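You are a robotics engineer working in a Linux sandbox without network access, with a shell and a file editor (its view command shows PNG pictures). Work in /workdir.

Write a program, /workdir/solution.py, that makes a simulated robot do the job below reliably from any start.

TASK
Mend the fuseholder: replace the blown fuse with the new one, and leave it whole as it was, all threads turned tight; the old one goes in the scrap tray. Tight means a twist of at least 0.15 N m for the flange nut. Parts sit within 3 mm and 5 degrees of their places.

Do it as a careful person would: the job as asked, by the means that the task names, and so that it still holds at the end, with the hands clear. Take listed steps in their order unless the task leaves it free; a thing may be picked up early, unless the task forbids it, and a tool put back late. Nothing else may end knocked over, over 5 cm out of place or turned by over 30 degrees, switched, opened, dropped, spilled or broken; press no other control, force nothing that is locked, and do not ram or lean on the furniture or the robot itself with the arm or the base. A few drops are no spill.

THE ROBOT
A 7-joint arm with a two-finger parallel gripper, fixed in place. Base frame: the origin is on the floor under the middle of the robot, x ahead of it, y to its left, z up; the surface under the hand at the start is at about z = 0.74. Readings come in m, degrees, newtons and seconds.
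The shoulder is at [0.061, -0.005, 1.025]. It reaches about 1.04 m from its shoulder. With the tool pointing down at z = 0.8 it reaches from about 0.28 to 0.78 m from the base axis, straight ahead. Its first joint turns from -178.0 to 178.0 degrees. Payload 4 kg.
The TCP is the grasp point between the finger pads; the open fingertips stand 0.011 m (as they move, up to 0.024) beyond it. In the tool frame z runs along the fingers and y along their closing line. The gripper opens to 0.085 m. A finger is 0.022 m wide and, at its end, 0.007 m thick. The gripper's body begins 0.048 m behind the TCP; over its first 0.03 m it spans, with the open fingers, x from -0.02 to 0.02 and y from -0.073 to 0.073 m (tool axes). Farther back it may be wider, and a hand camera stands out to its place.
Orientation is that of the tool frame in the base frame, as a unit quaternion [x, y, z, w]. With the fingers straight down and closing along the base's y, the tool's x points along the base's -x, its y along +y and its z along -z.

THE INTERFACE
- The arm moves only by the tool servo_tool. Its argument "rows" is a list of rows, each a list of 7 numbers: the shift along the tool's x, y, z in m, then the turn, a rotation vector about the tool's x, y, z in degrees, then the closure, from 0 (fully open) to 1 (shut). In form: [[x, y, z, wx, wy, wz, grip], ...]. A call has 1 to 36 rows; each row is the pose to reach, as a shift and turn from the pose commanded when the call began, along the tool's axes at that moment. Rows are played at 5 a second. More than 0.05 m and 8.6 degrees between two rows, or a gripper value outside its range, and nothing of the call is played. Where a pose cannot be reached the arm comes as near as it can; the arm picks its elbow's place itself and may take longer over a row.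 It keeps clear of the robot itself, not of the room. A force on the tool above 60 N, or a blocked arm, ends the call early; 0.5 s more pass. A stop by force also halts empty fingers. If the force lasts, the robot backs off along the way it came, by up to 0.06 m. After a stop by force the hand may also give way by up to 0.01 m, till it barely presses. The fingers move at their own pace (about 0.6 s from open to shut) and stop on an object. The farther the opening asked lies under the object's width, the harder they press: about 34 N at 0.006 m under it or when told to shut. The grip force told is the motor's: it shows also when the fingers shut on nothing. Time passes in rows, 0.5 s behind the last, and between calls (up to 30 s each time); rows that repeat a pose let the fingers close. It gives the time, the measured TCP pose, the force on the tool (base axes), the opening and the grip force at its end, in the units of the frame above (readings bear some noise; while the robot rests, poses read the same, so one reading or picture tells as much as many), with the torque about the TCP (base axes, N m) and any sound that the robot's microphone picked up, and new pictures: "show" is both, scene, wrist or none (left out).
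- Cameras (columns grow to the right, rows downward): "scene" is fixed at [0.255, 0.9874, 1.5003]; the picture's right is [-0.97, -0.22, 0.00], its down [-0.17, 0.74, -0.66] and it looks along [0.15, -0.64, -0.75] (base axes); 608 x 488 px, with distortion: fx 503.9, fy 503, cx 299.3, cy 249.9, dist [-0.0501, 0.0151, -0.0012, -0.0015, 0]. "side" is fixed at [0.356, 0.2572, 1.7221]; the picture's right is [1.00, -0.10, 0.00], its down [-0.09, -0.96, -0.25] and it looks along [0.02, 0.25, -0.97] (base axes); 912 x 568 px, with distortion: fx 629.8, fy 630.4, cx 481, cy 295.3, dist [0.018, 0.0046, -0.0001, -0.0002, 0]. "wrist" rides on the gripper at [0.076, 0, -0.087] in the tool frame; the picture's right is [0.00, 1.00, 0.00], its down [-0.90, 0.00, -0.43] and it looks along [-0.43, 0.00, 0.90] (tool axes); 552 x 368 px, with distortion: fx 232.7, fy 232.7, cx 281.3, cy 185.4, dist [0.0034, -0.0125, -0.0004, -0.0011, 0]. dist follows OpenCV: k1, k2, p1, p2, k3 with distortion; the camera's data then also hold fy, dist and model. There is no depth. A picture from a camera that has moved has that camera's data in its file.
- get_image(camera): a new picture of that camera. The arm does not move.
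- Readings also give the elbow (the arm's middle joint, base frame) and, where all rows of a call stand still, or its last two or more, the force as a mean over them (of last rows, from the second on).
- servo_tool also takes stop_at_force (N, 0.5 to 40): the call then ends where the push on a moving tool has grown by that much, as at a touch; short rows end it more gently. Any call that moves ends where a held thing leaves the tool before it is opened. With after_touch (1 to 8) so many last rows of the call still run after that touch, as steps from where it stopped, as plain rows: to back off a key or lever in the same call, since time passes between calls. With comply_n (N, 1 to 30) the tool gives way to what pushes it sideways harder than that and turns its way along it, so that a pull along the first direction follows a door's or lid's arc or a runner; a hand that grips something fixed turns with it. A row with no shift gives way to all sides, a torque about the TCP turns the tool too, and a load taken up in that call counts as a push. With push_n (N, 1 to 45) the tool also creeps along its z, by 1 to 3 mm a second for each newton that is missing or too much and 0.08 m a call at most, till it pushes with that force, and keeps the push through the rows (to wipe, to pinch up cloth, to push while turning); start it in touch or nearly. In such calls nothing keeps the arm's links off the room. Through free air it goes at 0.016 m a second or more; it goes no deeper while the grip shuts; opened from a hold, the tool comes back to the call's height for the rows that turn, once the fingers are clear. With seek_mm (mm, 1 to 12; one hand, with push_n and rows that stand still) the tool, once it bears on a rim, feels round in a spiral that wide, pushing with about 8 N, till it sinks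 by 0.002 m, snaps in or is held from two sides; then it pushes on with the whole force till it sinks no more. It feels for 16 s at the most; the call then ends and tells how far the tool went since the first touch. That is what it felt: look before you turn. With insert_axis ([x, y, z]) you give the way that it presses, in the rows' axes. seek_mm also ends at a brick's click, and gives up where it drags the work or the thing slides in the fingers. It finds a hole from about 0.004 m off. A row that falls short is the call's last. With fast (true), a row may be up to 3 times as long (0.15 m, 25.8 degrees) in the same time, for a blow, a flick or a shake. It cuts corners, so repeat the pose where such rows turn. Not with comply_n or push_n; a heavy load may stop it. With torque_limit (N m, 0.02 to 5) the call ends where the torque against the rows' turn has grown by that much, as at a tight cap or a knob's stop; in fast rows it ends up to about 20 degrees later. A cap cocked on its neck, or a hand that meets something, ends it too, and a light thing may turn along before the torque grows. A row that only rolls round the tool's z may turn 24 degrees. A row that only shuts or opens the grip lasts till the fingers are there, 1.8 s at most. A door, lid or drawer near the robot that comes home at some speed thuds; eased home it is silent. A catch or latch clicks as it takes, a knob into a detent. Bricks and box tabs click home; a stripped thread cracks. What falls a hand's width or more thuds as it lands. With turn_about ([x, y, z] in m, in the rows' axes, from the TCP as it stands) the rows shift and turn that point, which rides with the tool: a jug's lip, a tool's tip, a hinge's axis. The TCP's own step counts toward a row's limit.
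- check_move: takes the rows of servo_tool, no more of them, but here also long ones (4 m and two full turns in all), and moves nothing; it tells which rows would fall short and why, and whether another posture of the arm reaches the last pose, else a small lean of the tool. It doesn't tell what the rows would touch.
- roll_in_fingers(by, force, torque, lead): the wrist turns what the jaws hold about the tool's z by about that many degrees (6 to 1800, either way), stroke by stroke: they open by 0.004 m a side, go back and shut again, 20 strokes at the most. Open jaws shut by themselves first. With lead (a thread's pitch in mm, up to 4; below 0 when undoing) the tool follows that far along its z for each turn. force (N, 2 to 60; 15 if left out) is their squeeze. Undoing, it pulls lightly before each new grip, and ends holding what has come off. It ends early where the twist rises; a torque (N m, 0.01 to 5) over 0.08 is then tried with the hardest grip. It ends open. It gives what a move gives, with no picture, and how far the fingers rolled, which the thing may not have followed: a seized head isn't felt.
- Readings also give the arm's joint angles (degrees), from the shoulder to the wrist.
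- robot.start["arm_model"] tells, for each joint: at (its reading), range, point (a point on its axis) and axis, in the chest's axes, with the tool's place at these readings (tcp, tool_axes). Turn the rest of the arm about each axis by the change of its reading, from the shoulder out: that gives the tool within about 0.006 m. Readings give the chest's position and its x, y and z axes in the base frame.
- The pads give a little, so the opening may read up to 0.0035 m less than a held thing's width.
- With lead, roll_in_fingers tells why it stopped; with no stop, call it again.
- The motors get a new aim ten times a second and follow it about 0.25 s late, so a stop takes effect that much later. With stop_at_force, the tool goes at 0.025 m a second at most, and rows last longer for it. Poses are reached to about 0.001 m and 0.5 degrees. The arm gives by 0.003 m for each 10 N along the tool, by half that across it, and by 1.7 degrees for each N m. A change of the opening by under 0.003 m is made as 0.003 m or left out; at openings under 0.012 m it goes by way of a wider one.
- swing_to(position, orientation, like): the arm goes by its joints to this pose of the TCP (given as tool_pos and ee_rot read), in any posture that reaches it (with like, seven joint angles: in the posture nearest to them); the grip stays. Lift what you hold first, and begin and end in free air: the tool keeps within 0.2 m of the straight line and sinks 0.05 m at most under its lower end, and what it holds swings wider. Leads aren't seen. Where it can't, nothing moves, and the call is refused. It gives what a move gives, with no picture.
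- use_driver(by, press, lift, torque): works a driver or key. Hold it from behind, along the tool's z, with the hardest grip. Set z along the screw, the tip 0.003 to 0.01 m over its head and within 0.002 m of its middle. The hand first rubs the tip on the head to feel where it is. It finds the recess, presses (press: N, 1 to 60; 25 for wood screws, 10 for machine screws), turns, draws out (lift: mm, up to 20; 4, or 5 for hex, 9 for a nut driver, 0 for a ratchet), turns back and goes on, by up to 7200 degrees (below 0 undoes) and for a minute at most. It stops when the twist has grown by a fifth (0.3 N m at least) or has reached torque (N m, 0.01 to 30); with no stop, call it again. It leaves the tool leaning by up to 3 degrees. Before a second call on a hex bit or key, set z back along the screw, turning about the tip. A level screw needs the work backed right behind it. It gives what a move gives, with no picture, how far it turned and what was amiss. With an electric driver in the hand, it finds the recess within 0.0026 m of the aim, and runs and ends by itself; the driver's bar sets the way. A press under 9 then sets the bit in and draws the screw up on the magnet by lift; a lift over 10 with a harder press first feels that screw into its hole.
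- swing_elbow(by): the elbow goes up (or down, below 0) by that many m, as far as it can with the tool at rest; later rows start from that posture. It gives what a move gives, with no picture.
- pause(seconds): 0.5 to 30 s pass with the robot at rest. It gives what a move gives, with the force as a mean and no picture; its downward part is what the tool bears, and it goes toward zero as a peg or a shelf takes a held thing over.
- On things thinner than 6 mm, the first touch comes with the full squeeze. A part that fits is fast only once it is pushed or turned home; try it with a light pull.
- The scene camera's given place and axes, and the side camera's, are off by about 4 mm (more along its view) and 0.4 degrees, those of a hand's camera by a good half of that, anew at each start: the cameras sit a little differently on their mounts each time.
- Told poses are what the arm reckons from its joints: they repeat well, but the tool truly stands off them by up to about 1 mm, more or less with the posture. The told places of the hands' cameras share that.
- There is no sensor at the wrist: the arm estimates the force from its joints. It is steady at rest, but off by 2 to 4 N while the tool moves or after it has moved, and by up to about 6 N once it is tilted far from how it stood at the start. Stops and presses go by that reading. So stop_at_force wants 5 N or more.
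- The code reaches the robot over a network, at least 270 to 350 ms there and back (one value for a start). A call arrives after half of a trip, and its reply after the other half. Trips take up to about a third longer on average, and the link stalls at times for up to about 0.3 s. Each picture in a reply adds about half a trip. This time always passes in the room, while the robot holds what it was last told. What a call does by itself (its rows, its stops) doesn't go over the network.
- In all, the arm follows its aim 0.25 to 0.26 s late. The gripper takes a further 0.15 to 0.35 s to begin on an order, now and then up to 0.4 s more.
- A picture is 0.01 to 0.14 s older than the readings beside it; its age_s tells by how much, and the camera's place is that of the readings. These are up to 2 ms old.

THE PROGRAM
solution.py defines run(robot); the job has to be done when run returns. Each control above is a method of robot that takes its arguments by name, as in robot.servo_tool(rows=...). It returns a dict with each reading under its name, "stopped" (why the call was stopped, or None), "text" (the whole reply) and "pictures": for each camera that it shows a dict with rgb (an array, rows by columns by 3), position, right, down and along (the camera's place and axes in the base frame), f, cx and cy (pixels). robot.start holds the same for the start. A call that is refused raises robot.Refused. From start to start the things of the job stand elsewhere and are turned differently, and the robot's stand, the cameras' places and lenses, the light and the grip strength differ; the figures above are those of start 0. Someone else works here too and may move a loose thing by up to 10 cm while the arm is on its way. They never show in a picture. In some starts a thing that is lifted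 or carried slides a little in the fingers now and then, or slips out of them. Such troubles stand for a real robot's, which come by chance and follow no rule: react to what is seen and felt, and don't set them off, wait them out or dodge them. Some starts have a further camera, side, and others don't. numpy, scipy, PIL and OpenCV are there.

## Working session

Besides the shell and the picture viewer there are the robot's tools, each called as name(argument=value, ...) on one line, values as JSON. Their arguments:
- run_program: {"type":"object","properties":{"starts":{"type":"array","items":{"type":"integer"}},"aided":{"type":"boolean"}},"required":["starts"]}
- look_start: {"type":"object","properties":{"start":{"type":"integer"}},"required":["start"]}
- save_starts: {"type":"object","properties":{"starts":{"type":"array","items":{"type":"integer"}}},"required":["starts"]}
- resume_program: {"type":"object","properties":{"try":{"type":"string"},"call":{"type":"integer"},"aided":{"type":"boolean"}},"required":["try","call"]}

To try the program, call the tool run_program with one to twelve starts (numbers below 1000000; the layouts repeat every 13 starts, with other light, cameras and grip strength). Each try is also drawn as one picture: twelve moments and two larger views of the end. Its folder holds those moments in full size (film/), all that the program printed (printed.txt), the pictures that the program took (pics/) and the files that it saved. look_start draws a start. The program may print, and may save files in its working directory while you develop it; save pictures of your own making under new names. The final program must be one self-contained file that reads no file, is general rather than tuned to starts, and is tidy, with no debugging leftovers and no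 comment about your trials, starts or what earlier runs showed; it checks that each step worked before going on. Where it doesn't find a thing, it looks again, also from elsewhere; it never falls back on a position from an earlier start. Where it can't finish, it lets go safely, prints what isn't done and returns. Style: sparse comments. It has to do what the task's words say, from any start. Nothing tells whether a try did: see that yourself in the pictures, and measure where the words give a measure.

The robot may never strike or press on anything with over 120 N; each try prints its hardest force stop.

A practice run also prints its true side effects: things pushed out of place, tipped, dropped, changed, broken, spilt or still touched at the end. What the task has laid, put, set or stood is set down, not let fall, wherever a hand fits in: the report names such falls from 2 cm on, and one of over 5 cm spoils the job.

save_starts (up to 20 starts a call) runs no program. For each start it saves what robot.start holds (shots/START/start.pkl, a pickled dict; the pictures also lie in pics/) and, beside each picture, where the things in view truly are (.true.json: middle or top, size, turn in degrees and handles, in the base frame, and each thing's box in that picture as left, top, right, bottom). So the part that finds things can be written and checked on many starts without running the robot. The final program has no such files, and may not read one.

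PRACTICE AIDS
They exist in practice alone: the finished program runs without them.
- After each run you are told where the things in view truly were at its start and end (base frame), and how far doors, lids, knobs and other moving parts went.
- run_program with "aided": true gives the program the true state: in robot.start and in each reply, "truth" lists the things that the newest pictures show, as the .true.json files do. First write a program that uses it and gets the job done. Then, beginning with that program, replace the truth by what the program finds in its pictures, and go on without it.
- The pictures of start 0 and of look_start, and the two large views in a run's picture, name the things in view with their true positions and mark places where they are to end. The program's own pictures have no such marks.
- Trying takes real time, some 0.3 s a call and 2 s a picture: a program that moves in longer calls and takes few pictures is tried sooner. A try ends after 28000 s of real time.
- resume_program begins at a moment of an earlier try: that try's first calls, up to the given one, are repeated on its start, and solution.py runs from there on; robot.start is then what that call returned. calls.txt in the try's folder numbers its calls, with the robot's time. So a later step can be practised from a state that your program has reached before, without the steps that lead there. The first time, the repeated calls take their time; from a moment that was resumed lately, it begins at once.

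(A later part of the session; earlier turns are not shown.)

```bash
cd /workdir && cat src/a_vision.py src/b_parts.py
```

```text
from contextlib import suppress
from dataclasses import dataclass, replace
from itertools import product

import cv2
import numpy as np
from scipy.optimize import least_squares
from scipy.spatial.transform import Rotation as Rot

MM = 0.001
Z = np.array([0.0, 0.0, 1.0])

# Colour weightings, each higher on a part than beside it; ANY takes every change of colour.
ANY = (0.0, 0.0, 0.0)
WARM = (1.0, 0.0, -1.0)
YELLOW = (-1.0, 2.0, -1.0)
RED = (1.0, -1.0, 0.0)
DARK = (-0.4, -0.3, -0.1)


def heading(deg):
    return np.array([np.cos(np.radians(deg)), np.sin(np.radians(deg)), 0.0])


def azimuth(p):
    return float(np.degrees(np.arctan2(p[1], p[0])))


def wrap(angle, period=360.0):
    return (angle + period / 2) % period - period / 2


def nearest(angle, to, period=360.0):
    return to + wrap(angle - to, period)


def gap_between(p, q):
    return float(np.linalg.norm((p - q)[:2])) / MM


def box(u, v, length, width, top, bottom, tone, sides='nsew', step=2.0, trim=2.0):
    """Outline points of a block, in mm: u, v, outward normal, top, bottom, colour weighting."""
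    rows = []
    for side in sides:
        n = np.array({'n': (0, 1), 's': (0, -1), 'e': (1, 0), 'w': (-1, 0)}[side])
        half = (length if n[1] else width) / 2 - trim
        for t in np.linspace(-half, half, int(2 * half / step) + 1):
            rows.append((u + n[0] * length / 2 + abs(n[1]) * t, v + n[1] * width / 2 + abs(n[0]) * t, *n, top, bottom, *tone))
    return np.array(rows)


def ring(u, v, radius, top, bottom, tone, count=16):
    """Outline points of a disc, or of a hole where the radius is negative."""
    normals = [heading(a)[:2] for a in np.arange(count) * 360 / count]
    return np.array([(u + radius * n[0], v + radius * n[1], *n, top, bottom, *tone) for n in normals])


def wire(corners):
    """Outline points along the edges between corners (u, v, height), on a few levels."""
    return np.array([(u, v, *heading(azimuth(b - a) + 90)[:2], *[3 * round(w / 3)] * 2, *ANY)
                     for a, b in zip(corners, corners[1:])
                     for u, v, w in np.linspace(a, b, int(np.linalg.norm(b - a)) + 1)[1:-1]])


class Pose:
    """Place of a thing: the middle of its foot, and yaw, pitch and roll in degrees."""

    def __init__(self, p, yaw=0.0, pitch=0.0, roll=0.0):
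        self.p, self.yaw, self.pitch, self.roll = np.array(p, float), float(yaw), float(pitch), float(roll)
        self.axes = Rot.from_euler('ZYX', [yaw, pitch, roll], degrees=True).as_matrix()

    def at(self, u=0.0, v=0.0, w=0.0):
        return self.p + self.axes @ (u, v, w) * MM

    def local(self, p):
        return (p - self.p) @ self.axes / MM

    def vector(self):
        return np.r_[self.p / MM, self.yaw, self.pitch, self.roll]

    def shifted(self, u=0.0, v=0.0, w=0.0, *turn):
        return self @ Pose(np.array([u, v, w]) * MM, *turn)

    def raised(self, by):
        return Pose(self.p + by * MM * Z, self.yaw, self.pitch, self.roll)

    def way_to(self, other, pace, turn):
        a, b = self.vector(), other.vector()
        count = int(max(np.linalg.norm((b - a)[:3]) / pace, np.linalg.norm((b - a)[3:]) / turn)) + 1
        return [Pose(x[:3] * MM, *x[3:]) for x in np.linspace(a, b, count + 1)[1:]]

    def inverse(self):
        return Pose.of(-self.p @ self.axes, self.axes.T, -self.yaw)

    def __matmul__(self, other):
        return Pose.of(self.p + self.axes @ other.p, self.axes @ other.axes, self.yaw + other.yaw)

    @staticmethod
    def of(p, axes, rough_yaw):
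        yaw, pitch, roll = Rot.from_matrix(axes).as_euler('ZYX', degrees=True)
        return Pose(p, nearest(yaw, rough_yaw), pitch, roll)


class View:
    def __init__(self, picture, mount=None):
        self.picture = picture
        self.rgb = picture['rgb'].astype(np.float32)
        self.axes = np.array([picture['right'], picture['down'], picture['along']], float)
        self.eye = np.array(picture['position'], float)
        self.mount = np.zeros(6) if mount is None else mount
        self.clear = np.ones(self.rgb.shape[:2], np.float32)

    def project(self, points, mount=None):
        mount = self.mount if mount is None else mount
        q = (points - self.eye) @ self.axes.T
        q = q + np.cross(np.radians(mount[3:]), q) + mount[:3] * MM
        depth = np.maximum(q[..., 2], 1e-3)
        x, y = np.clip(q[..., 0] / depth, -1.5, 1.5), np.clip(q[..., 1] / depth, -1.2, 1.2)
        cam = self.picture
        k1, k2, p1, p2, k3 = cam.get('dist', np.zeros(5))
        r = x * x + y * y
        gain = 1 + r * (k1 + r * (k2 + r * k3))
        col = cam['f'] * (x * gain + 2 * p1 * x * y + p2 * (r + 2 * x * x)) + cam['cx']
        row = cam.get('fy', cam['f']) * (y * gain + p1 * (r + 2 * y * y) + 2 * p2 * x * y) + cam['cy']
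        return np.stack([col, row], -1)

    def sample(self, image, pixels):
        flat = pixels.reshape(len(pixels), -1, 2).astype(np.float32)
        return cv2.remap(image, flat, None, cv2.INTER_LINEAR).reshape(pixels.shape[:-1] + image.shape[2:])

    def slopes(self, grid, tone):
        """Which way the tone falls over a level grid, as complex numbers; for ANY their angle is doubled."""
        pixels = self.project(grid)
        colours = cv2.GaussianBlur(self.sample(self.rgb, pixels), (0, 0), 1.0)
        down, right = np.gradient(colours, axis=(0, 1)) / (colours.mean(-1, keepdims=True) + 20)
        fall = -(right + 1j * down)
        fall = fall @ tone if any(tone) else np.mean(fall ** 2, -1) / 0.03
        return np.complex64(fall / (np.abs(fall) + 0.03) * self.sample(self.clear, pixels))

    def edges(self, model, pose, reach):
        """Model points, the picture's edge nearest to each, its normal, and how many points were in sight."""
        normal = np.c_[model[:, 2:4], np.zeros(len(model))]
        local = np.c_[model[:, :2], model[:, 4]]
        wall_shows = np.sum((pose.local(self.eye) - local) * normal, 1) > 0
        local[wall_shows, 2] = model[wall_shows, 5]
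        at, out, along = (self.project(pose.p + (local + d) @ pose.axes.T * MM) for d in (0, normal, np.cross(Z, normal)))
        along = (along - at) / (np.linalg.norm(along - at, axis=1, keepdims=True) + 1e-9)
        across = along[:, ::-1] * (1, -1)
        across *= np.sign(np.sum((out - at) * across, 1))[:, None]
        steps = np.arange(-reach - 1.5, reach + 1.6, 0.5)
        grid = (at[:, None, None] + steps[:, None, None] * across[:, None, None]
                + np.array([-1.0, 0.0, 1.0])[:, None] * along[:, None, None])
        in_sight = self.sample(self.clear, grid).min((1, 2)) > 0.99
        colours = self.sample(self.rgb, grid).mean(2)
        change = (colours[:, :-4] - colours[:, 4:]) / (colours.mean((1, 2))[:, None, None] + 20)
        fall = np.where(model[:, 6:].any(1)[:, None], np.einsum('nsc,nc->ns', change, model[:, 6:]), 0.5 * np.linalg.norm(change, axis=2))
        best = 1 + np.argmax(fall[:, 1:-1], 1)
        before, peak, after = (fall[np.arange(len(best)), best + k] for k in (-1, 0, 1))
        shift = steps[best + 2] + 0.25 * (after - before) / np.maximum(2 * peak - before - after, 1e-6)
        good = in_sight & (peak > 0.07) & (peak >= before) & (peak >= after)
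        return local[good], (at + shift[:, None] * across)[good], across[good], int(in_sight.sum())


def fit(sights, start, slack, reaches=(8, 4, 2, 2), mount=None):
    """Fits outlines (view, model) to their pictures; slack is the doubt along and about the thing's axes.

    A given mount is fitted too, in place. Returns the pose and the share of the outline that agrees.
    """
    spread = np.r_[slack, [] if mount is None else [2.5] * 3 + [0.3] * 3]
    x, pose = np.r_[np.zeros(6), [] if mount is None else mount], start

    def misses(x):
        p, axes = start.at(*x[:3]), start.axes @ Rot.from_euler('ZYX', x[3:6], degrees=True).as_matrix()
        return np.concatenate([
            np.sum((view.project(p + local @ axes.T * MM, None if mount is None else x[6:]) - seen) * across, 1)
            for (view, _), (local, seen, across, _) in zip(sights, found)])

    for reach in reaches:
        found = [view.edges(model, pose, reach) for view, model in sights]
        for scale in (reach, reach / 2, reach / 4):
            weight = 1 / np.sqrt(1 + (misses(x) / scale) ** 2)
            x = least_squares(lambda x: np.r_[weight * misses(x), x / spread], x, method='lm', max_nfev=40).x
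        pose = start.shifted(*x[:6])
        if mount is not None:
            mount[:] = x[6:]
    return pose, np.sum(np.abs(misses(x)) < 1.0) / max(sum(f[3] for f in found), len(sights[0][1]) / 4)


def hand_shadow(view, hand, opening, load=()):
    """Pixels that the hand itself, and the corners of its load, may cover."""
    hidden = np.zeros(view.rgb.shape[:2], np.uint8)
    gap, tip = max(opening / 2 - 0.5, 0), 11 * (opening / 85) ** 2 - 26
    blocks = [[(u, v, w) for u in (-20, 20) for v in (-60, 60) for w in (46, 75)], *load]
    for side in (-1, 1):
        for half, outline in ((12, ((gap, tip), (gap + 10, tip), (gap, 35), (gap + 20, 10))),
                              (14, ((gap + 4, tip + 40), (gap + 22, tip + 40), (gap, 55), (70, 50), (70, 70)))):
            blocks.append([(u, side * v, w) for u in (-half, half) for v, w in outline])
    for corners in blocks:
        pixels = view.project(np.array([hand.at(*corner) for corner in corners]))
        cv2.fillConvexPoly(hidden, cv2.convexHull(np.int32(np.round(pixels))), 1)
    return hidden > 0
def ramp(x, low, high):
    return np.clip((x - low) / (high - low), 0, 1)


def shades(rgb):
    r, g, b = np.moveaxis(np.log(rgb + 8), -1, 0)
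    red, warm = ramp(r - g, 0.55, 0.75), ramp(r - b, 0.15, 0.35)
    tan = warm * (1 - red)
    return {'red': red, 'not red': 1 - red, 'tan': tan, 'not tan': 1 - tan,
            'grey': (1 - warm) * ramp(g, 3.2, 3.7), 'yellow': ramp(2 * g - r - b, 0.2, 0.4)}


def level_grid(centre, radius, extent, cell, possible):
    half = int((radius / MM + extent) / cell) + 1
    ticks = np.arange(-half, half + 1) * cell * MM
    grid = centre + np.dstack([*np.meshgrid(ticks, ticks), np.zeros((len(ticks),) * 2)])
    allowed = np.linalg.norm(grid - centre, axis=-1) <= radius
    if possible:
        allowed[allowed] = possible(grid[allowed])
    return ticks, grid, allowed


def match(views, part, centre, radius, possible=None):
    """Best match of a part's outline on the level of centre, as (score, pose)."""
    outline, cell = part.outline, part.cell / 2
    pad = int(np.hypot(*outline[:, :2].T).max() / cell) + 2
    _, grid, allowed = level_grid(centre, radius, pad * cell, cell, possible)
    best = 0.0, None
    if not allowed.any():
        return best
    looks, which = np.unique(outline[:, [4, 6, 7, 8]], axis=0, return_inverse=True)
    count = np.maximum(sum(view.sample(view.clear, view.project(grid)) for view in views), 0.75 * len(views))
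    slopes = [sum(view.slopes(grid + height * MM * Z, tone) for view in views) / count for height, *tone in looks]
    for yaw in np.arange(0, part.period, part.notch / 2):
        place, normal = ((outline[:, k] + 1j * outline[:, k + 1]) * np.exp(1j * np.radians(yaw)) for k in (0, 2))
        rows, cols = np.int32(np.round([place.imag / cell, place.real / cell])) + pad
        kernels = np.zeros((len(looks), 2 * pad + 1, 2 * pad + 1), np.complex64)
        np.add.at(kernels, (which.ravel(), rows, cols), np.where(outline[:, 6:].any(1), normal, normal ** 2) / len(outline))
        score = allowed * sum(cv2.filter2D(half(slope), -1, half(kernel))
                              for slope, kernel in zip(slopes, kernels) for half in (np.real, np.imag))
        if score.max() > best[0]:
            best = float(score.max()), Pose(grid[np.unravel_index(np.argmax(score), score.shape)], yaw)
    return best


def search(view, part, centre, radius, possible=None):
    """Best match of a part's coloured patches on the level of centre, as (score, pose)."""
    extent = max(np.hypot(abs(u) + l / 2, abs(v) + w / 2) for _, u, v, _, l, w, _ in part.patches)
    ticks, grid, allowed = level_grid(centre, radius, extent, part.cell, possible)
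    half = len(ticks) // 2
    maps = {'allowed': np.float32(allowed)}
    for height in {patch[3] for patch in part.patches}:
        pixels = view.project(grid + height * MM * Z)
        seen, known = shades(view.sample(view.rgb, pixels)), view.sample(view.clear, pixels)
        for shade, *_ in filter(lambda patch: patch[3] == height, part.patches):
            maps[shade, height] = seen[shade] * known + (0.8 if shade.startswith('not') else 0.4) * (1 - known)
    best = 0.0, None
    for yaw in np.arange(0, part.period, part.notch):
        turn = cv2.getRotationMatrix2D((half, half), float(yaw), 1)
        turned = {key: cv2.warpAffine(image, turn, grid.shape[:2]) for key, image in maps.items()}
        score = turned['allowed']
        for shade, u, v, height, length, width, weight in part.patches:
            share = cv2.blur(turned[shade, height], [2 * int(size / part.cell / 2) + 1 for size in (length, width)])
            score *= np.roll(np.maximum(share, 0) ** weight, (-round(v / part.cell), -round(u / part.cell)), (0, 1))
        if score.max() > best[0]:
            rows, cols = np.nonzero(score >= 0.99 * score.max())
            pick = np.argsort(rows + cols)[len(rows) // 2]
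            place = centre + ticks[cols[pick]] * heading(yaw) + ticks[rows[pick]] * heading(yaw + 90)
            best = float(score.max()), Pose(place, yaw)
    return best


def surround(shade, height, length, width, band=8):
    return ([(shade, 0, s * (width + band) / 2, height, length, band, 1) for s in SIDES]
            + [(shade, s * (length + band) / 2, 0, height, band, width, 0.5) for s in SIDES])


@dataclass(eq=False)
class Part:
    """A thing's shape, in mm from the middle of its foot, and how it is handled."""
    name: str
    size: tuple
    outline: np.ndarray = None
    patches: list = ()      # shade, u, v, height, length, width, weight
    blocks: list = ()       # u, v, length, width, top
    cell: float = 3.0
    notch: float = 6.0
    period: int = 180
    grip: float = 0.0       # height of the TCP that takes it
    ahead: float = 0.0      # its offset along the pads
    seat: tuple = ()        # its pose on the holder
    lift: float = 0.0       # rise that clears the holder
    fallen: tuple = ()      # its shapes when knocked over
    tilt: float = 0.0       # the hand's pitch when it takes such a shape to turn it over
    lean: tuple = (0, 70)   # the hand's yaw, pitch and roll when it lets go again

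    @property
    def width(self):
        return self.size[1]

    @property
    def round(self):
        return self.period == 1


SIDES = (-1, 1)
STUD = 31.0

# Heights over the board's top.
TABLE_TOP, TRAY_FLOOR, NUT_START, NUT_TOP, COVER_TOP = -15.0, -11.0, 29.4, 34.0, 46.0

BOARD = Part(
    'board', (299, 119, 0), cell=5, notch=4, period=360,
    outline=np.vstack([box(0, 0, 298.5, 119, 0, -14, WARM, step=5), box(0, -41, 110.2, 22.4, 0, 0, YELLOW, step=3)]),
    patches=[('tan', 0, s * 42, 0, 285, 24, 1) for s in SIDES] + [('yellow', 0, -41, 0, 100, 14, 0.5)]
    + surround('not tan', 0, 320, 140),
    blocks=[(0, 0, 299, 119, 0), (0, 0, 117, 43, NUT_TOP), (0, 0, 250, 11, 28)]
    + [(s * 120, 0, 22, 22, 3) for s in SIDES] + [(s * 135, t * 46, 9, 9, 2.5) for s in SIDES for t in SIDES])
BASE = np.vstack([box(0, 0, 116.6, 42.6, 11, 0, DARK, 'ns', step=3)] + [box(0, s * 14, 116.6, 14, 11, 0, DARK, 'ew') for s in SIDES])
TRAY = Part(
    'scrap tray', (130, 85, 22), cell=4, outline=box(0, 0, 130, 85, 22, 8, RED, step=4, trim=12),
    patches=[('red', 0, 0, 15, 120, 75, 1)] + surround('not red', 15, 142, 97),
    blocks=[(0, 0, 130, 85, 4)] + [(s * 62.5, 0, 5, 85, 22) for s in SIDES] + [(0, s * 40, 130, 5, 22) for s in SIDES])
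DRIVER = Part(
    'nut driver', (85, 85, 126), cell=4, period=1,
    patches=[('yellow', 0, 0, h, 14, 14, 1) for h in (80, 100, 118)] + [('tan', 0, 0, 20, 40, 40, 1)])


def cover_outline(width, top, notch):
    """The cover's upper edges, with the middle of each end at the height of notch."""
    outline = np.vstack([box(0, 0, 116.5, width, top, top, WARM, sides, step) for sides, step in (('ns', 3), ('ew', 1.5))])
    outline[np.abs(outline[:, 1]) < 8, 4:6] = notch
    return outline


COVER_ON_SIDE = Part('cover', (117, 36, 43), cover_outline(35.5, 43, 43), grip=52, lean=(90, 0, 55))
COVER_ON_BACK = Part('cover', (117, 43.3, 36), cover_outline(42.6, 36, 16), grip=42, tilt=-45, lean=(0, 80))
COVER = Part(
    'cover', (117, 43.3, 36), cover_outline(42.6, 36, 36), grip=32, seat=(0, 0, 10), lift=33, fallen=(COVER_ON_SIDE, COVER_ON_BACK),
    patches=[('tan', 0, 0, 36, 110, 36, 2)] + surround('not tan', 36, 125, 50))


def fuse_outline(blades):
    """A fuse that lies flat, with the top of its blades at this height."""
    level = blades, blades - 1.5, ANY
    return np.vstack([box(0, 0, 81.8, 18.6, *level, 'ew', step=1.5), box(0, 0, 29.6, 21.6, 14, 14, ANY)]
                     + [box(s * 28, 0, 26, 18.6, *level, 'ns') for s in SIDES] + [ring(s * STUD, 0, -3.6, *level) for s in SIDES])


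FUSE_ON_SIDE = Part(
    'fuse', (14, 30, 22), cell=2, notch=8, period=360, grip=26.5, ahead=10,
    outline=np.vstack([box(0, 0, 13.6, 29.6, 22, 22, ANY)] + [box(3.75, s * 28, 1.5, 26, 20.3, 20.3, ANY, 'ew') for s in SIDES]))
FUSE_ON_BACK = Part('fuse', (82, 22.1, 14), fuse_outline(11.5), cell=2, notch=8, grip=28, tilt=-45)
OLD_FUSE = Part(
    'blown fuse', (82, 22.1, 14), fuse_outline(4), cell=2, notch=8, grip=29, seat=(0, 0, 19), lift=22, fallen=(FUSE_ON_SIDE, FUSE_ON_BACK))
NEW_FUSE = replace(
    OLD_FUSE, name='new fuse', grip=27,
    outline=np.vstack([OLD_FUSE.outline, box(0, 0, 25.8, 10.6, 14, 14, DARK, 'ns')]),
    patches=[('tan', s * 30, 0, 4, 16, 12, 1) for s in SIDES] + [('grey', 0, 0, 8, 26, 22, 0.3)]
    + [('not tan', s * 36, t * 18, 4, 28, 8, 1) for s in SIDES for t in SIDES]
    + [('not tan', s * 50, 0, 4, 8, 26, 1) for s in SIDES])


def nut_on_side(tilt, corners):
    """A nut that rests on its flange's rim and its far end, with the hexagon's upper corners at these angles."""
    lie = Pose((4.7 * MM, 0, 7 * MM), 0, -tilt)

    def at(radius, angle, height):
        return lie.at(*radius * heading(angle)[:2], height) / MM

    edges = [[at(5.77, a, 1.5), at(5.77, a, 10.5)] for a in corners] + [[at(5.77, a, 10.5) for a in corners]]
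    edges.append([at(7, a, 0) for a in range(-90, 91, 30)])
    return Part('nut', (11, 12, 13), np.vstack([wire(edge) for edge in edges]), cell=1.2, notch=20, period=360, grip=26.5, ahead=8)


HOLE = ring(0, 0, 2.8, 10.5, 10.5, DARK, 30)
NUT_ON_CORNER, NUT_ON_FLAT = nut_on_side(97, (-60, 0, 60)), nut_on_side(103, (-90, -30, 30, 90))
NUT_ON_BACK = Part('nut', (14, 14, 10.5), np.vstack([HOLE, ring(0, 0, 7, 10.5, 9, ANY, 24)]), cell=1.2, period=1, grip=26.5, ahead=8)
NUT = Part(
    'nut', (14, 10, 10.5), np.vstack([HOLE, ring(0, 0, 5.3, 10.5, 10.5, ANY, 12), ring(0, 0, 7, 1.5, 0, ANY, 12)]),
    cell=1.2, period=1, grip=29, lift=14, fallen=(NUT_ON_CORNER, NUT_ON_FLAT, NUT_ON_BACK))

# A nut is held near the pads' inner end, so that the fingers swing clear of the fuse's body.
LEFT_NUT = replace(NUT, name='left nut', ahead=5, seat=(-STUD, 0, NUT_START, 30))
RIGHT_NUT = replace(NUT, name='right nut', ahead=-5, seat=(STUD, 0, NUT_START, 30))
```

```bash
cd /workdir && cat src/c_hand.py src/d_job.py
```

```text
MIRROR = np.array([-1.0, 1.0, -1.0])
SPAN = 85.0
TIP = 24.2
REACH = 0.724
NUT_GAP = 16.0


class Trouble(Exception):
    """A step did not work."""


class Dropped(Trouble):
    """The held thing left the fingers."""


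class Hand:
    """The gripper. Its poses have u away from the camera, v along the closing line and w up the fingers."""

    def __init__(self, robot):
        self.robot, self.mount = robot, np.zeros(6)
        self.held = self.hold = None
        self.snapped = False
        self.read(robot.start)
        self.aim, self.gap = self.pose, min(self.opening, SPAN)
        self.eye = self.pose.local(robot.start['pictures']['wrist']['position'])
        joints, tcp = np.array(robot.start['arm_model']['point']), robot.start['arm_model']['tcp']
        self.shoulder = robot.start['chest position'] + joints[1] @ np.array(robot.start['chest axes'])
        self.wrist = np.linalg.norm(joints[5] - tcp) / MM

    def read(self, reply):
        self.reply, self.opening = reply, reply['opening'] / MM
        self.snapped |= 'snap' in reply['text']
        p = np.array(reply['tool_pos'])
        self.pose = Pose.of(p, Rot.from_quat(reply['ee_rot']).as_matrix() * MIRROR, azimuth(p) - 180 + reply['joint angles'][6])

    def reachable(self, pose):
        """The pose, leaning outward as far as the arm's reach demands."""
        axis = heading(azimuth(pose.p - self.shoulder) - 90)
        for lean in np.arange(0, 25, 0.25):
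            leant = Pose.of(pose.p, Rot.from_rotvec(lean * axis, degrees=True).as_matrix() @ pose.axes, pose.yaw)
            if np.linalg.norm(leant.at(w=self.wrist) - self.shoulder) <= REACH:
                break
        return leant

    def play(self, steps, pivot=None, **options):
        """Plays (pose, opening) steps and tells whether they ran to their end."""
        anchor, back, rows = np.zeros(3) if pivot is None else pivot, self.aim.inverse(), []
        for pose, gap in steps:
            step = back @ pose
            turn = Rot.from_matrix(step.axes).as_rotvec(degrees=True)
            rows.append(np.r_[(step.at(*anchor) - anchor * MM) * MIRROR, turn * MIRROR, 1 - gap / SPAN].round(7).tolist())
        if pivot is not None:
            options['turn_about'] = (pivot * MM * MIRROR).tolist()
        try:
            self.read(self.robot.servo_tool(rows=rows, **options))
        except self.robot.Refused as refusal:
            raise Trouble(f'a move was refused ({refusal})')
        whole = not self.reply['stopped'] and 'out of reach' not in self.reply['text']
        self.aim, self.gap = steps[-1][0] if whole else self.pose, steps[-1][1]
        if self.held and (self.opening < self.held.width - 4 or 'left the tool' in self.reply['text']):
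            name, self.held = self.held.name, None
            raise Dropped(f'the {name} slipped out')
        return whole

    def follow(self, poses, pace=30.0, **options):
        steps, last = [], self.aim
        for pose in map(self.reachable, poses):
            steps += [(between, self.gap) for between in last.way_to(pose, pace, 8)]
            last = pose
        return all(self.play(steps[i:i + 20], **options) for i in range(0, len(steps), 20))

    def move(self, *poses, pace=30.0):
        if not self.follow(poses, pace):
            raise Trouble(f'a move ended early ({self.reply["stopped"] or "out of reach"})')

    def swing(self, pose):
        """Goes to a pose high in the air with the shoulder forward and the elbow up, clear of the joints' ends."""
        bearing, turn = azimuth(pose.p), Rot.from_matrix(pose.axes * MIRROR).as_quat()
        with suppress(self.robot.Refused):
            self.read(self.robot.swing_to(position=pose.p.tolist(), orientation=turn.tolist(),
                                          like=[bearing, 25, 0, 85, 0, 70, pose.yaw - bearing + 180]))
            self.aim = self.pose
        self.move(pose)

    def lift_elbow(self):
        with suppress(self.robot.Refused):
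            self.read(self.robot.swing_elbow(by=0.4))

    def rise(self, by, pace=10.0):
        self.move(self.aim.raised(by), pace=pace)

    def feel(self, pose, force=6.0, pace=3.0):
        """Moves gently and tells whether something was touched on the way."""
        return not self.follow([pose], pace, stop_at_force=force)

    def jaws(self, gap):
        self.play([(self.aim, gap)])

    def twist(self, pivot, steps):
        """Plays (turn, rise, opening) steps about a line along the fingers, pivot mm ahead of them."""
        poses = [(self.aim.shifted(pivot, 0, rise, turn).shifted(-pivot), gap) for turn, rise, gap in steps]
        if not self.play(poses, np.array([pivot, 0.0, 0.0])):
            raise Trouble(f'a turn ended early ({self.reply["stopped"] or "out of reach"})')

    def look(self):
        self.play([(self.aim, self.gap)], show='wrist')
        self.aim = self.pose
        view = View(dict(self.reply['pictures']['wrist'], position=self.pose.at(*self.eye)), self.mount)
        load = [[self.hold.at(*(np.add(self.held.size, 6) * (u, v, w))) / MM for u in (-0.5, 0.5) for v in (-0.5, 0.5) for w in (0, 1)]] if self.held else []
        view.clear[hand_shadow(view, self.pose, self.opening, load)] = 0
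        return view

    def thing(self):
        return self.pose @ self.hold

    def placing(self, pose):
        """The hand's pose that brings the held thing to the given one."""
        return pose @ self.hold.inverse()

    def let_go(self, gap):
        self.held = None
        self.jaws(gap)
TABLE = 0.74
FOUND = 0.4
HOVER = 45.0
LEVELS = (TABLE_TOP, TRAY_FLOOR, 0.0, TABLE_TOP + COVER.size[2])
NUDGES = [(0, 0), (0, 0), (1.2, 0), (-1.2, 0), (0, 1.2), (0, -1.2), (2.4, 0), (-2.4, 0)]
ACROSS = (-0.5, -0.25, 0, 0.25, 0.5)


class Bench:
    """Finding, taking and placing the things round the holder."""

    def __init__(self, robot):
        self.robot, self.hand = robot, Hand(robot)
        self.holder = self.carried = None
        self.places, self.upset = {}, set()

    def gaps(self, points, part, shortest=0):
        """The tops of the other things' blocks, and how far the points lie outside each, in mm."""
        tops, gaps = [], []
        for other, pose in self.places.items():
            if pose and other is not part and other.size[0] >= shortest:
                local = pose.local(points)[:, :2]
                for u, v, length, width, top in other.blocks or [(0, 0, *other.size)]:
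                    out = np.abs(local - (u, v)) - (length / 2, width / 2)
                    gaps.append(np.linalg.norm(np.maximum(out, 0), axis=1) + np.minimum(out.max(1), 0))
                    tops.append([self.holder.local(pose.p)[2] + top])
        return np.array(tops), np.array(gaps)

    def ground(self, points, part):
        tops, gaps = self.gaps(points, part, part.size[0])
        return np.where(gaps < 0, tops, TABLE_TOP).max(0)

    def clearance(self, points, part):
        """Least level distance from the points to anything that reaches up to them."""
        tops, gaps = self.gaps(np.array(points), part)
        return np.where(tops > self.holder.local(np.array(points))[:, 2] - 1, gaps, np.inf).min()

    def possible(self, part):
        """A test for places where the part can lie; the leaflet at the back is out, as its drawings look like parts."""
        def test(points):
            local = self.holder.local(points)
            return (np.abs(self.ground(points, part) - local[:, 2]) < 0.5) & (local[:, 1] < 160)
        return test

    def aloft(self, pose):
        """The pose, raised to pass over what lies there. A load stays low, so that a slip does little harm."""
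        hand, driver = self.hand, self.places.get(DRIVER)
        clear = 60
        if hand.held:
            load, (length, width, _) = pose @ hand.hold, hand.held.size
            tops, gaps = self.gaps(np.array([load.at(u * length, v * width) for u in ACROSS for v in ACROSS]), self.carried)
            clear = np.where(gaps < 22, tops + 17, TABLE_TOP + 12).max()
        if driver and gap_between(pose.p, driver.p) < 100:
            clear = 125
        floor = self.holder.p[2] + clear * MM + (-hand.hold.p[2] if hand.held else TIP * MM)
        return pose.raised(max(floor - pose.p[2], 0) / MM)

    def travel(self, goal):
        """Goes up, across and down to goal."""
        start, way = self.hand.aim, []
        if gap_between(start.p, goal.p) > 6 or abs(goal.yaw - start.yaw) > 6:
            way = [start, *start.way_to(goal, 15 if self.hand.held else 25, 7)]
            if self.hand.held:
                way = [pose.raised(-100) for pose in way]
        self.hand.move(*map(self.aloft, way), goal)

    def lower(self, pose, pace=3.0):
        """Goes down to pose and tells whether something stopped the hand; a stop that doesn't repeat is no touch."""
        for _ in range(4):
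            before = self.hand.pose.p[2]
            if not self.hand.feel(pose, pace=pace):
                return False
            if before - self.hand.pose.p[2] < 0.7 * MM:
                break
        return True

    def touch(self, top):
        """Brings the shut fingertips down on something whose top is about there."""
        self.hand.jaws(0)
        self.travel(top.raised(TIP + 8))
        if not self.lower(top.raised(TIP - 10), pace=2):
            raise Trouble('nothing was there to touch')

    def room(self, pose):
        """How far the gripper's body and camera stay from the nut driver, in mm, up to what is plenty."""
        driver = self.places.get(DRIVER)
        bulges = ((-76, 0, 35), (0, -55, 25), (0, 0, 40), (0, 55, 25)) if driver else ()
        return min([gap_between(pose.at(u, v), driver.p) - radius - 17 for u, v, radius in bulges] + [35])

    def facing(self, pose, period=180):
        """The same pose, turned by whole periods to suit the wrist's range, the driver and a view from the side."""
        def merit(pose):
            wrist = pose.yaw - azimuth(pose.p) + 180
            return self.room(pose) - abs(wrist - 90) / 30 - 100 * max(abs(wrist) - 158, 0)

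        return max((Pose(pose.p, pose.yaw + turn) for turn in range(-720, 720, period)), key=merit)

    def fixed_views(self):
        names = [name for name in self.robot.start['pictures'] if name != 'wrist']
        return [View(self.robot.get_image(camera=name)['pictures'][name]) for name in names]

    def sight(self, part, views):
        """Where on the table these views show the part's colours best, if at all."""
        hits = [search(view, part, self.holder.at(0, -80, TABLE_TOP), 0.5, self.possible(part)) for view in views]
        score, pose = max(hits, key=lambda hit: hit[0])
        return pose if score >= FOUND else None

    def spot(self, views, part, near, radius, least):
        """The shape in which the part lies and its pose, from near views, or (None, None)."""
        best = None, None
        for shape, level in product((part, *part.fallen) if part in self.upset else [part], LEVELS):
            score, rough = match(views, shape, self.holder.at(near[0], near[1], level), radius, self.possible(part))
            if score > least:
                slack = (5, 5, 0.2, 0.01 if shape.round else 6, 0.05, 0.05)
                pose, share = fit([(view, shape.outline) for view in views], rough, slack, (3, 2, 2))
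                if score * share > least:
                    least, best = score * share, (shape, Pose([*pose.p[:2], rough.p[2]], pose.yaw))
        return best

    def seek(self, part):
        """Looks for a part from all sides, round its last place first and then elsewhere."""
        last = [self.holder.local(self.places[part].p)[:2]] if self.places[part] else []
        for u, v in last + [(-130, -130), (130, -130)]:
            views, middle = [], self.holder.at(u, min(v, 0))
            for turn in (-315, -225, -135, -45):
                self.travel(self.aloft(Pose(middle, azimuth(middle) + turn)))
                views.append(self.hand.look())
            shape, pose = self.spot(views, part, (u, v), 0.13, 0.16)
            if shape is None and part.patches:
                shape, pose = part, self.sight(part, views) or self.sight(part, self.fixed_views())
            if pose:
                return shape, pose
        raise Trouble(f'the {part.name} is not in sight')

    def locate(self, part, height):
        """Looks from close above until the part is found at rest under the hand; gives its shape and pose."""
        self.places[part] = self.places[part] or self.seek(part)[1]
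        for _ in range(6):
            guess = self.facing(self.places[part], max(part.period, 60))
            self.travel(guess.shifted(-part.ahead, 0, height))
            shape, seen = self.spot([self.hand.look()], part, self.holder.local(guess.p), 0.03, 0.35)
            if shape is part:
                settled = gap_between(seen.p, guess.p) < 5 and (part.round or abs(wrap(seen.yaw - guess.yaw, 180)) < 6)
            else:
                shape, seen = self.seek(part)
                settled = gap_between(seen.p, guess.p) < 10
            self.places[part] = Pose(seen.p, guess.yaw) if shape.round else seen
            if settled:
                return shape, self.places[part]
        raise Trouble(f'the {part.name} could not be located')

    def hemmed_in(self, part, shape, pose):
        """Whether the open fingers would meet anything beside the part."""
        reach = shape.width / 2 + 6
        tips = [pose.shifted(0, 0, shape.grip - TIP, turn).at(u - shape.ahead, side * (reach + v))
                for turn in ((0, 24, 48) if shape.round else (0,)) for u in (-11, 0, 11) for side in SIDES for v in (0, 9)]
        return self.clearance(tips, part) < 1.5

    def drag(self, part, shape, pose):
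        """Slides a part into the open with the fingertips on its top."""
        level, top = self.holder.local(pose.p)[2], pose.p + shape.size[2] * MM * Z

        def plan(bearing, length, turn):
            step = heading(self.holder.yaw + bearing) * MM
            start, end = (Pose(top + step * out, self.holder.yaw + turn) for out in (4, 4 + length))
            tips = [at.at(u, v) for at in (start, end) for u in (-11, 0, 11) for v in (-7, 7)]
            way = pose.p + 3 * MM * Z + np.outer((0.5, 1, 1.3), step * length)
            merit = min(self.clearance(way[1:2], part), 60) + 20 * min(self.clearance(tips, part), 3)
            return merit - 100 * np.any(np.abs(self.ground(way, part) - level) > 1), start, end.p - start.p

        _, start, pull = max((plan(*choice) for choice in product(range(0, 360, 15), (15, 25), (0, 45, 90, 135))), key=lambda p: p[0])
        self.touch(self.facing(start))
        start = self.hand.pose.raised(-2.5)
        self.hand.move(start, Pose(start.p + pull, start.yaw), pace=4)
        self.hand.rise(20)
        self.places[part] = Pose(pose.p + 0.8 * pull, pose.yaw)

    def grasp(self, shape, pose, tilt=0.0):
        """Takes the thing that lies under the open hand."""
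        hand = self.hand
        grip = pose.shifted(-shape.ahead, 0, shape.grip, 0, tilt)
        self.travel(grip.raised(HOVER))
        if self.lower(grip, pace=5):
            raise Trouble(f'the fingers met something beside the {shape.name}')
        hand.jaws(0)
        for _ in range(4):
            if shape.round and 0.6 < hand.opening - shape.width < 2:
                hand.twist(shape.ahead, [(0, 0, NUT_GAP), (12, 0, NUT_GAP), (12, 0, NUT_GAP), (12, 0, 0)])
        hold = hand.pose.inverse() @ pose
        if not -2.4 < hand.opening - shape.width < (0.6 if shape.round else 2.4) or abs(hold.p[1]) > 5 * MM:
            raise Trouble(f'the {shape.name} was not gripped squarely')
        hand.held, hand.hold = shape, Pose(hold.p * (1, 0, 1), 0, hold.pitch)

    def turn_over(self, part):
        """Leans the held part well past its balance and eases it down on its next face."""
        hand, shape, spot = self.hand, self.hand.held, self.parking(part, elbow_room=260)
        if shape.tilt:
            self.set_down(spot)
            self.grasp(shape, spot, shape.tilt)
        upright = spot.raised(100)
        self.travel(upright)
        hand.move(upright.shifted(0, 0, 0, *shape.lean))
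        self.lower(hand.aim.raised(-100), pace=6)
        hand.rise(2)
        self.places[part] = Pose([*hand.thing().p[:2], spot.p[2]], hand.aim.yaw)
        hand.let_go(shape.width + 12)
        hand.move(hand.aim.shifted(w=0.7 * part.size[0]), pace=6)
        hand.move(hand.aim.raised(HOVER), upright)
        hand.lift_elbow()

    def seat(self, part):
        return self.holder.shifted(*part.seat)

    def fetch(self, part):
        """Takes a part straight up off the holder, or from wherever and however it lies."""
        hand, self.carried = self.hand, part
        if part not in self.places:
            hand.jaws(part.width + (6 if part.round else 16))
            self.places[part] = self.seat(part)
            self.grasp(part, self.seat(part))
            return hand.rise(part.lift, pace=4)
        for _ in range(8):
            hand.jaws(part.width + 12)
            shape, lie = self.locate(part, part.grip + HOVER)
            pose = self.facing(lie, max(shape.period, 60))
            if self.hemmed_in(part, shape, pose):
                self.drag(part, shape, pose)
                continue
            if shape is not part:
                hand.jaws(shape.width + 12)
            self.grasp(shape, pose)
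            hand.rise(15, pace=5)
            if shape is part:
                return self.check_hold()
            self.turn_over(part)
        raise Trouble(f'the {part.name} could not be taken')

    def check_hold(self):
        """Looks whether the held part has slid in the fingers."""
        hand, part = self.hand, self.hand.held
        if part.round:
            return
        view = hand.look()
        view.clear[:] = 1
        believed = hand.thing()
        seen, share = fit([(view, part.outline)], believed, (3, 0.2, 3, 0.2, 4, 0.2), (6, 4, 2, 2))
        slide = (believed.inverse() @ seen).vector()
        if share > 0.45 and (abs(slide[0]) > 1.2 or abs(slide[2]) > 2 or abs(slide[4]) > 2.5):
            hand.hold = hand.pose.inverse() @ seen

    def parking(self, part, elbow_room=0):
        """A place on the table with room all round the part, and more to its sides for a leaning hand."""
        length, width, _ = part.size

        def merit(spot):
            edge = [spot.at(u * (length + elbow_room), v * width) for u in ACROSS for v in ACROSS]
            return min(self.clearance(edge, part), 60) - gap_between(spot.p, self.seat(part).p) / 10

        return max((self.holder.shifted(u, v, TABLE_TOP) for u in range(-180, 181, 20) for v in range(-120, -221, -20)), key=merit)

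    def set_down(self, pose):
        """Lowers the held part until it rests at pose, however it has slid in the fingers, and lets go of it."""
        hand, shape = self.hand, self.hand.held
        self.travel(hand.placing(pose).raised(18))
        if not self.lower(hand.placing(pose).raised(-12)):
            raise Trouble(f'the {shape.name} found no rest')
        hand.let_go(shape.width + 13)
        self.places[self.carried] = pose
        hand.rise(HOVER)

    def insert(self, part, slack):
        """Takes a part and lowers it on to its seat; slack tells seated from caught."""
        hand, seat = self.hand, self.seat(part)
        self.fetch(part)
        self.travel(hand.placing(seat).raised(part.lift))
        for nudge in NUDGES:
            self.check_hold()
            target = hand.placing(seat.shifted(*nudge))
            hand.move(target.raised(part.lift - 2))
            if self.lower(target.raised(-8), pace=2) and hand.thing().p[2] - seat.p[2] < slack * MM:
                return
            hand.rise(part.lift - (hand.thing().p[2] - seat.p[2]) / MM)
        raise Trouble(f'the {part.name} did not go on')

    def leave(self, part, gap):
        """Lets go of a part that sits on the holder."""
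        self.hand.let_go(gap)
        del self.places[part]

    def recover(self, trouble):
        """Brings the hand up and empty after a trouble."""
        hand, part = self.hand, self.carried
        self.upset.add(part)
        if isinstance(trouble, Dropped):
            under = hand.thing()
            u, v, _ = self.holder.local(under.p)
            self.places[part] = Pose(self.holder.at(u, v, self.ground(under.p[None], part)[0]), under.yaw)
            if gap_between(under.p, self.seat(part).p) < 4:
                del self.places[part]
        elif hand.held:
            hand.rise(part.lift)
            return self.set_down(self.parking(part))
        hand.jaws(min(max(hand.gap, hand.opening + 6), SPAN))
        hand.rise(30)
        hand.lift_elbow()
```

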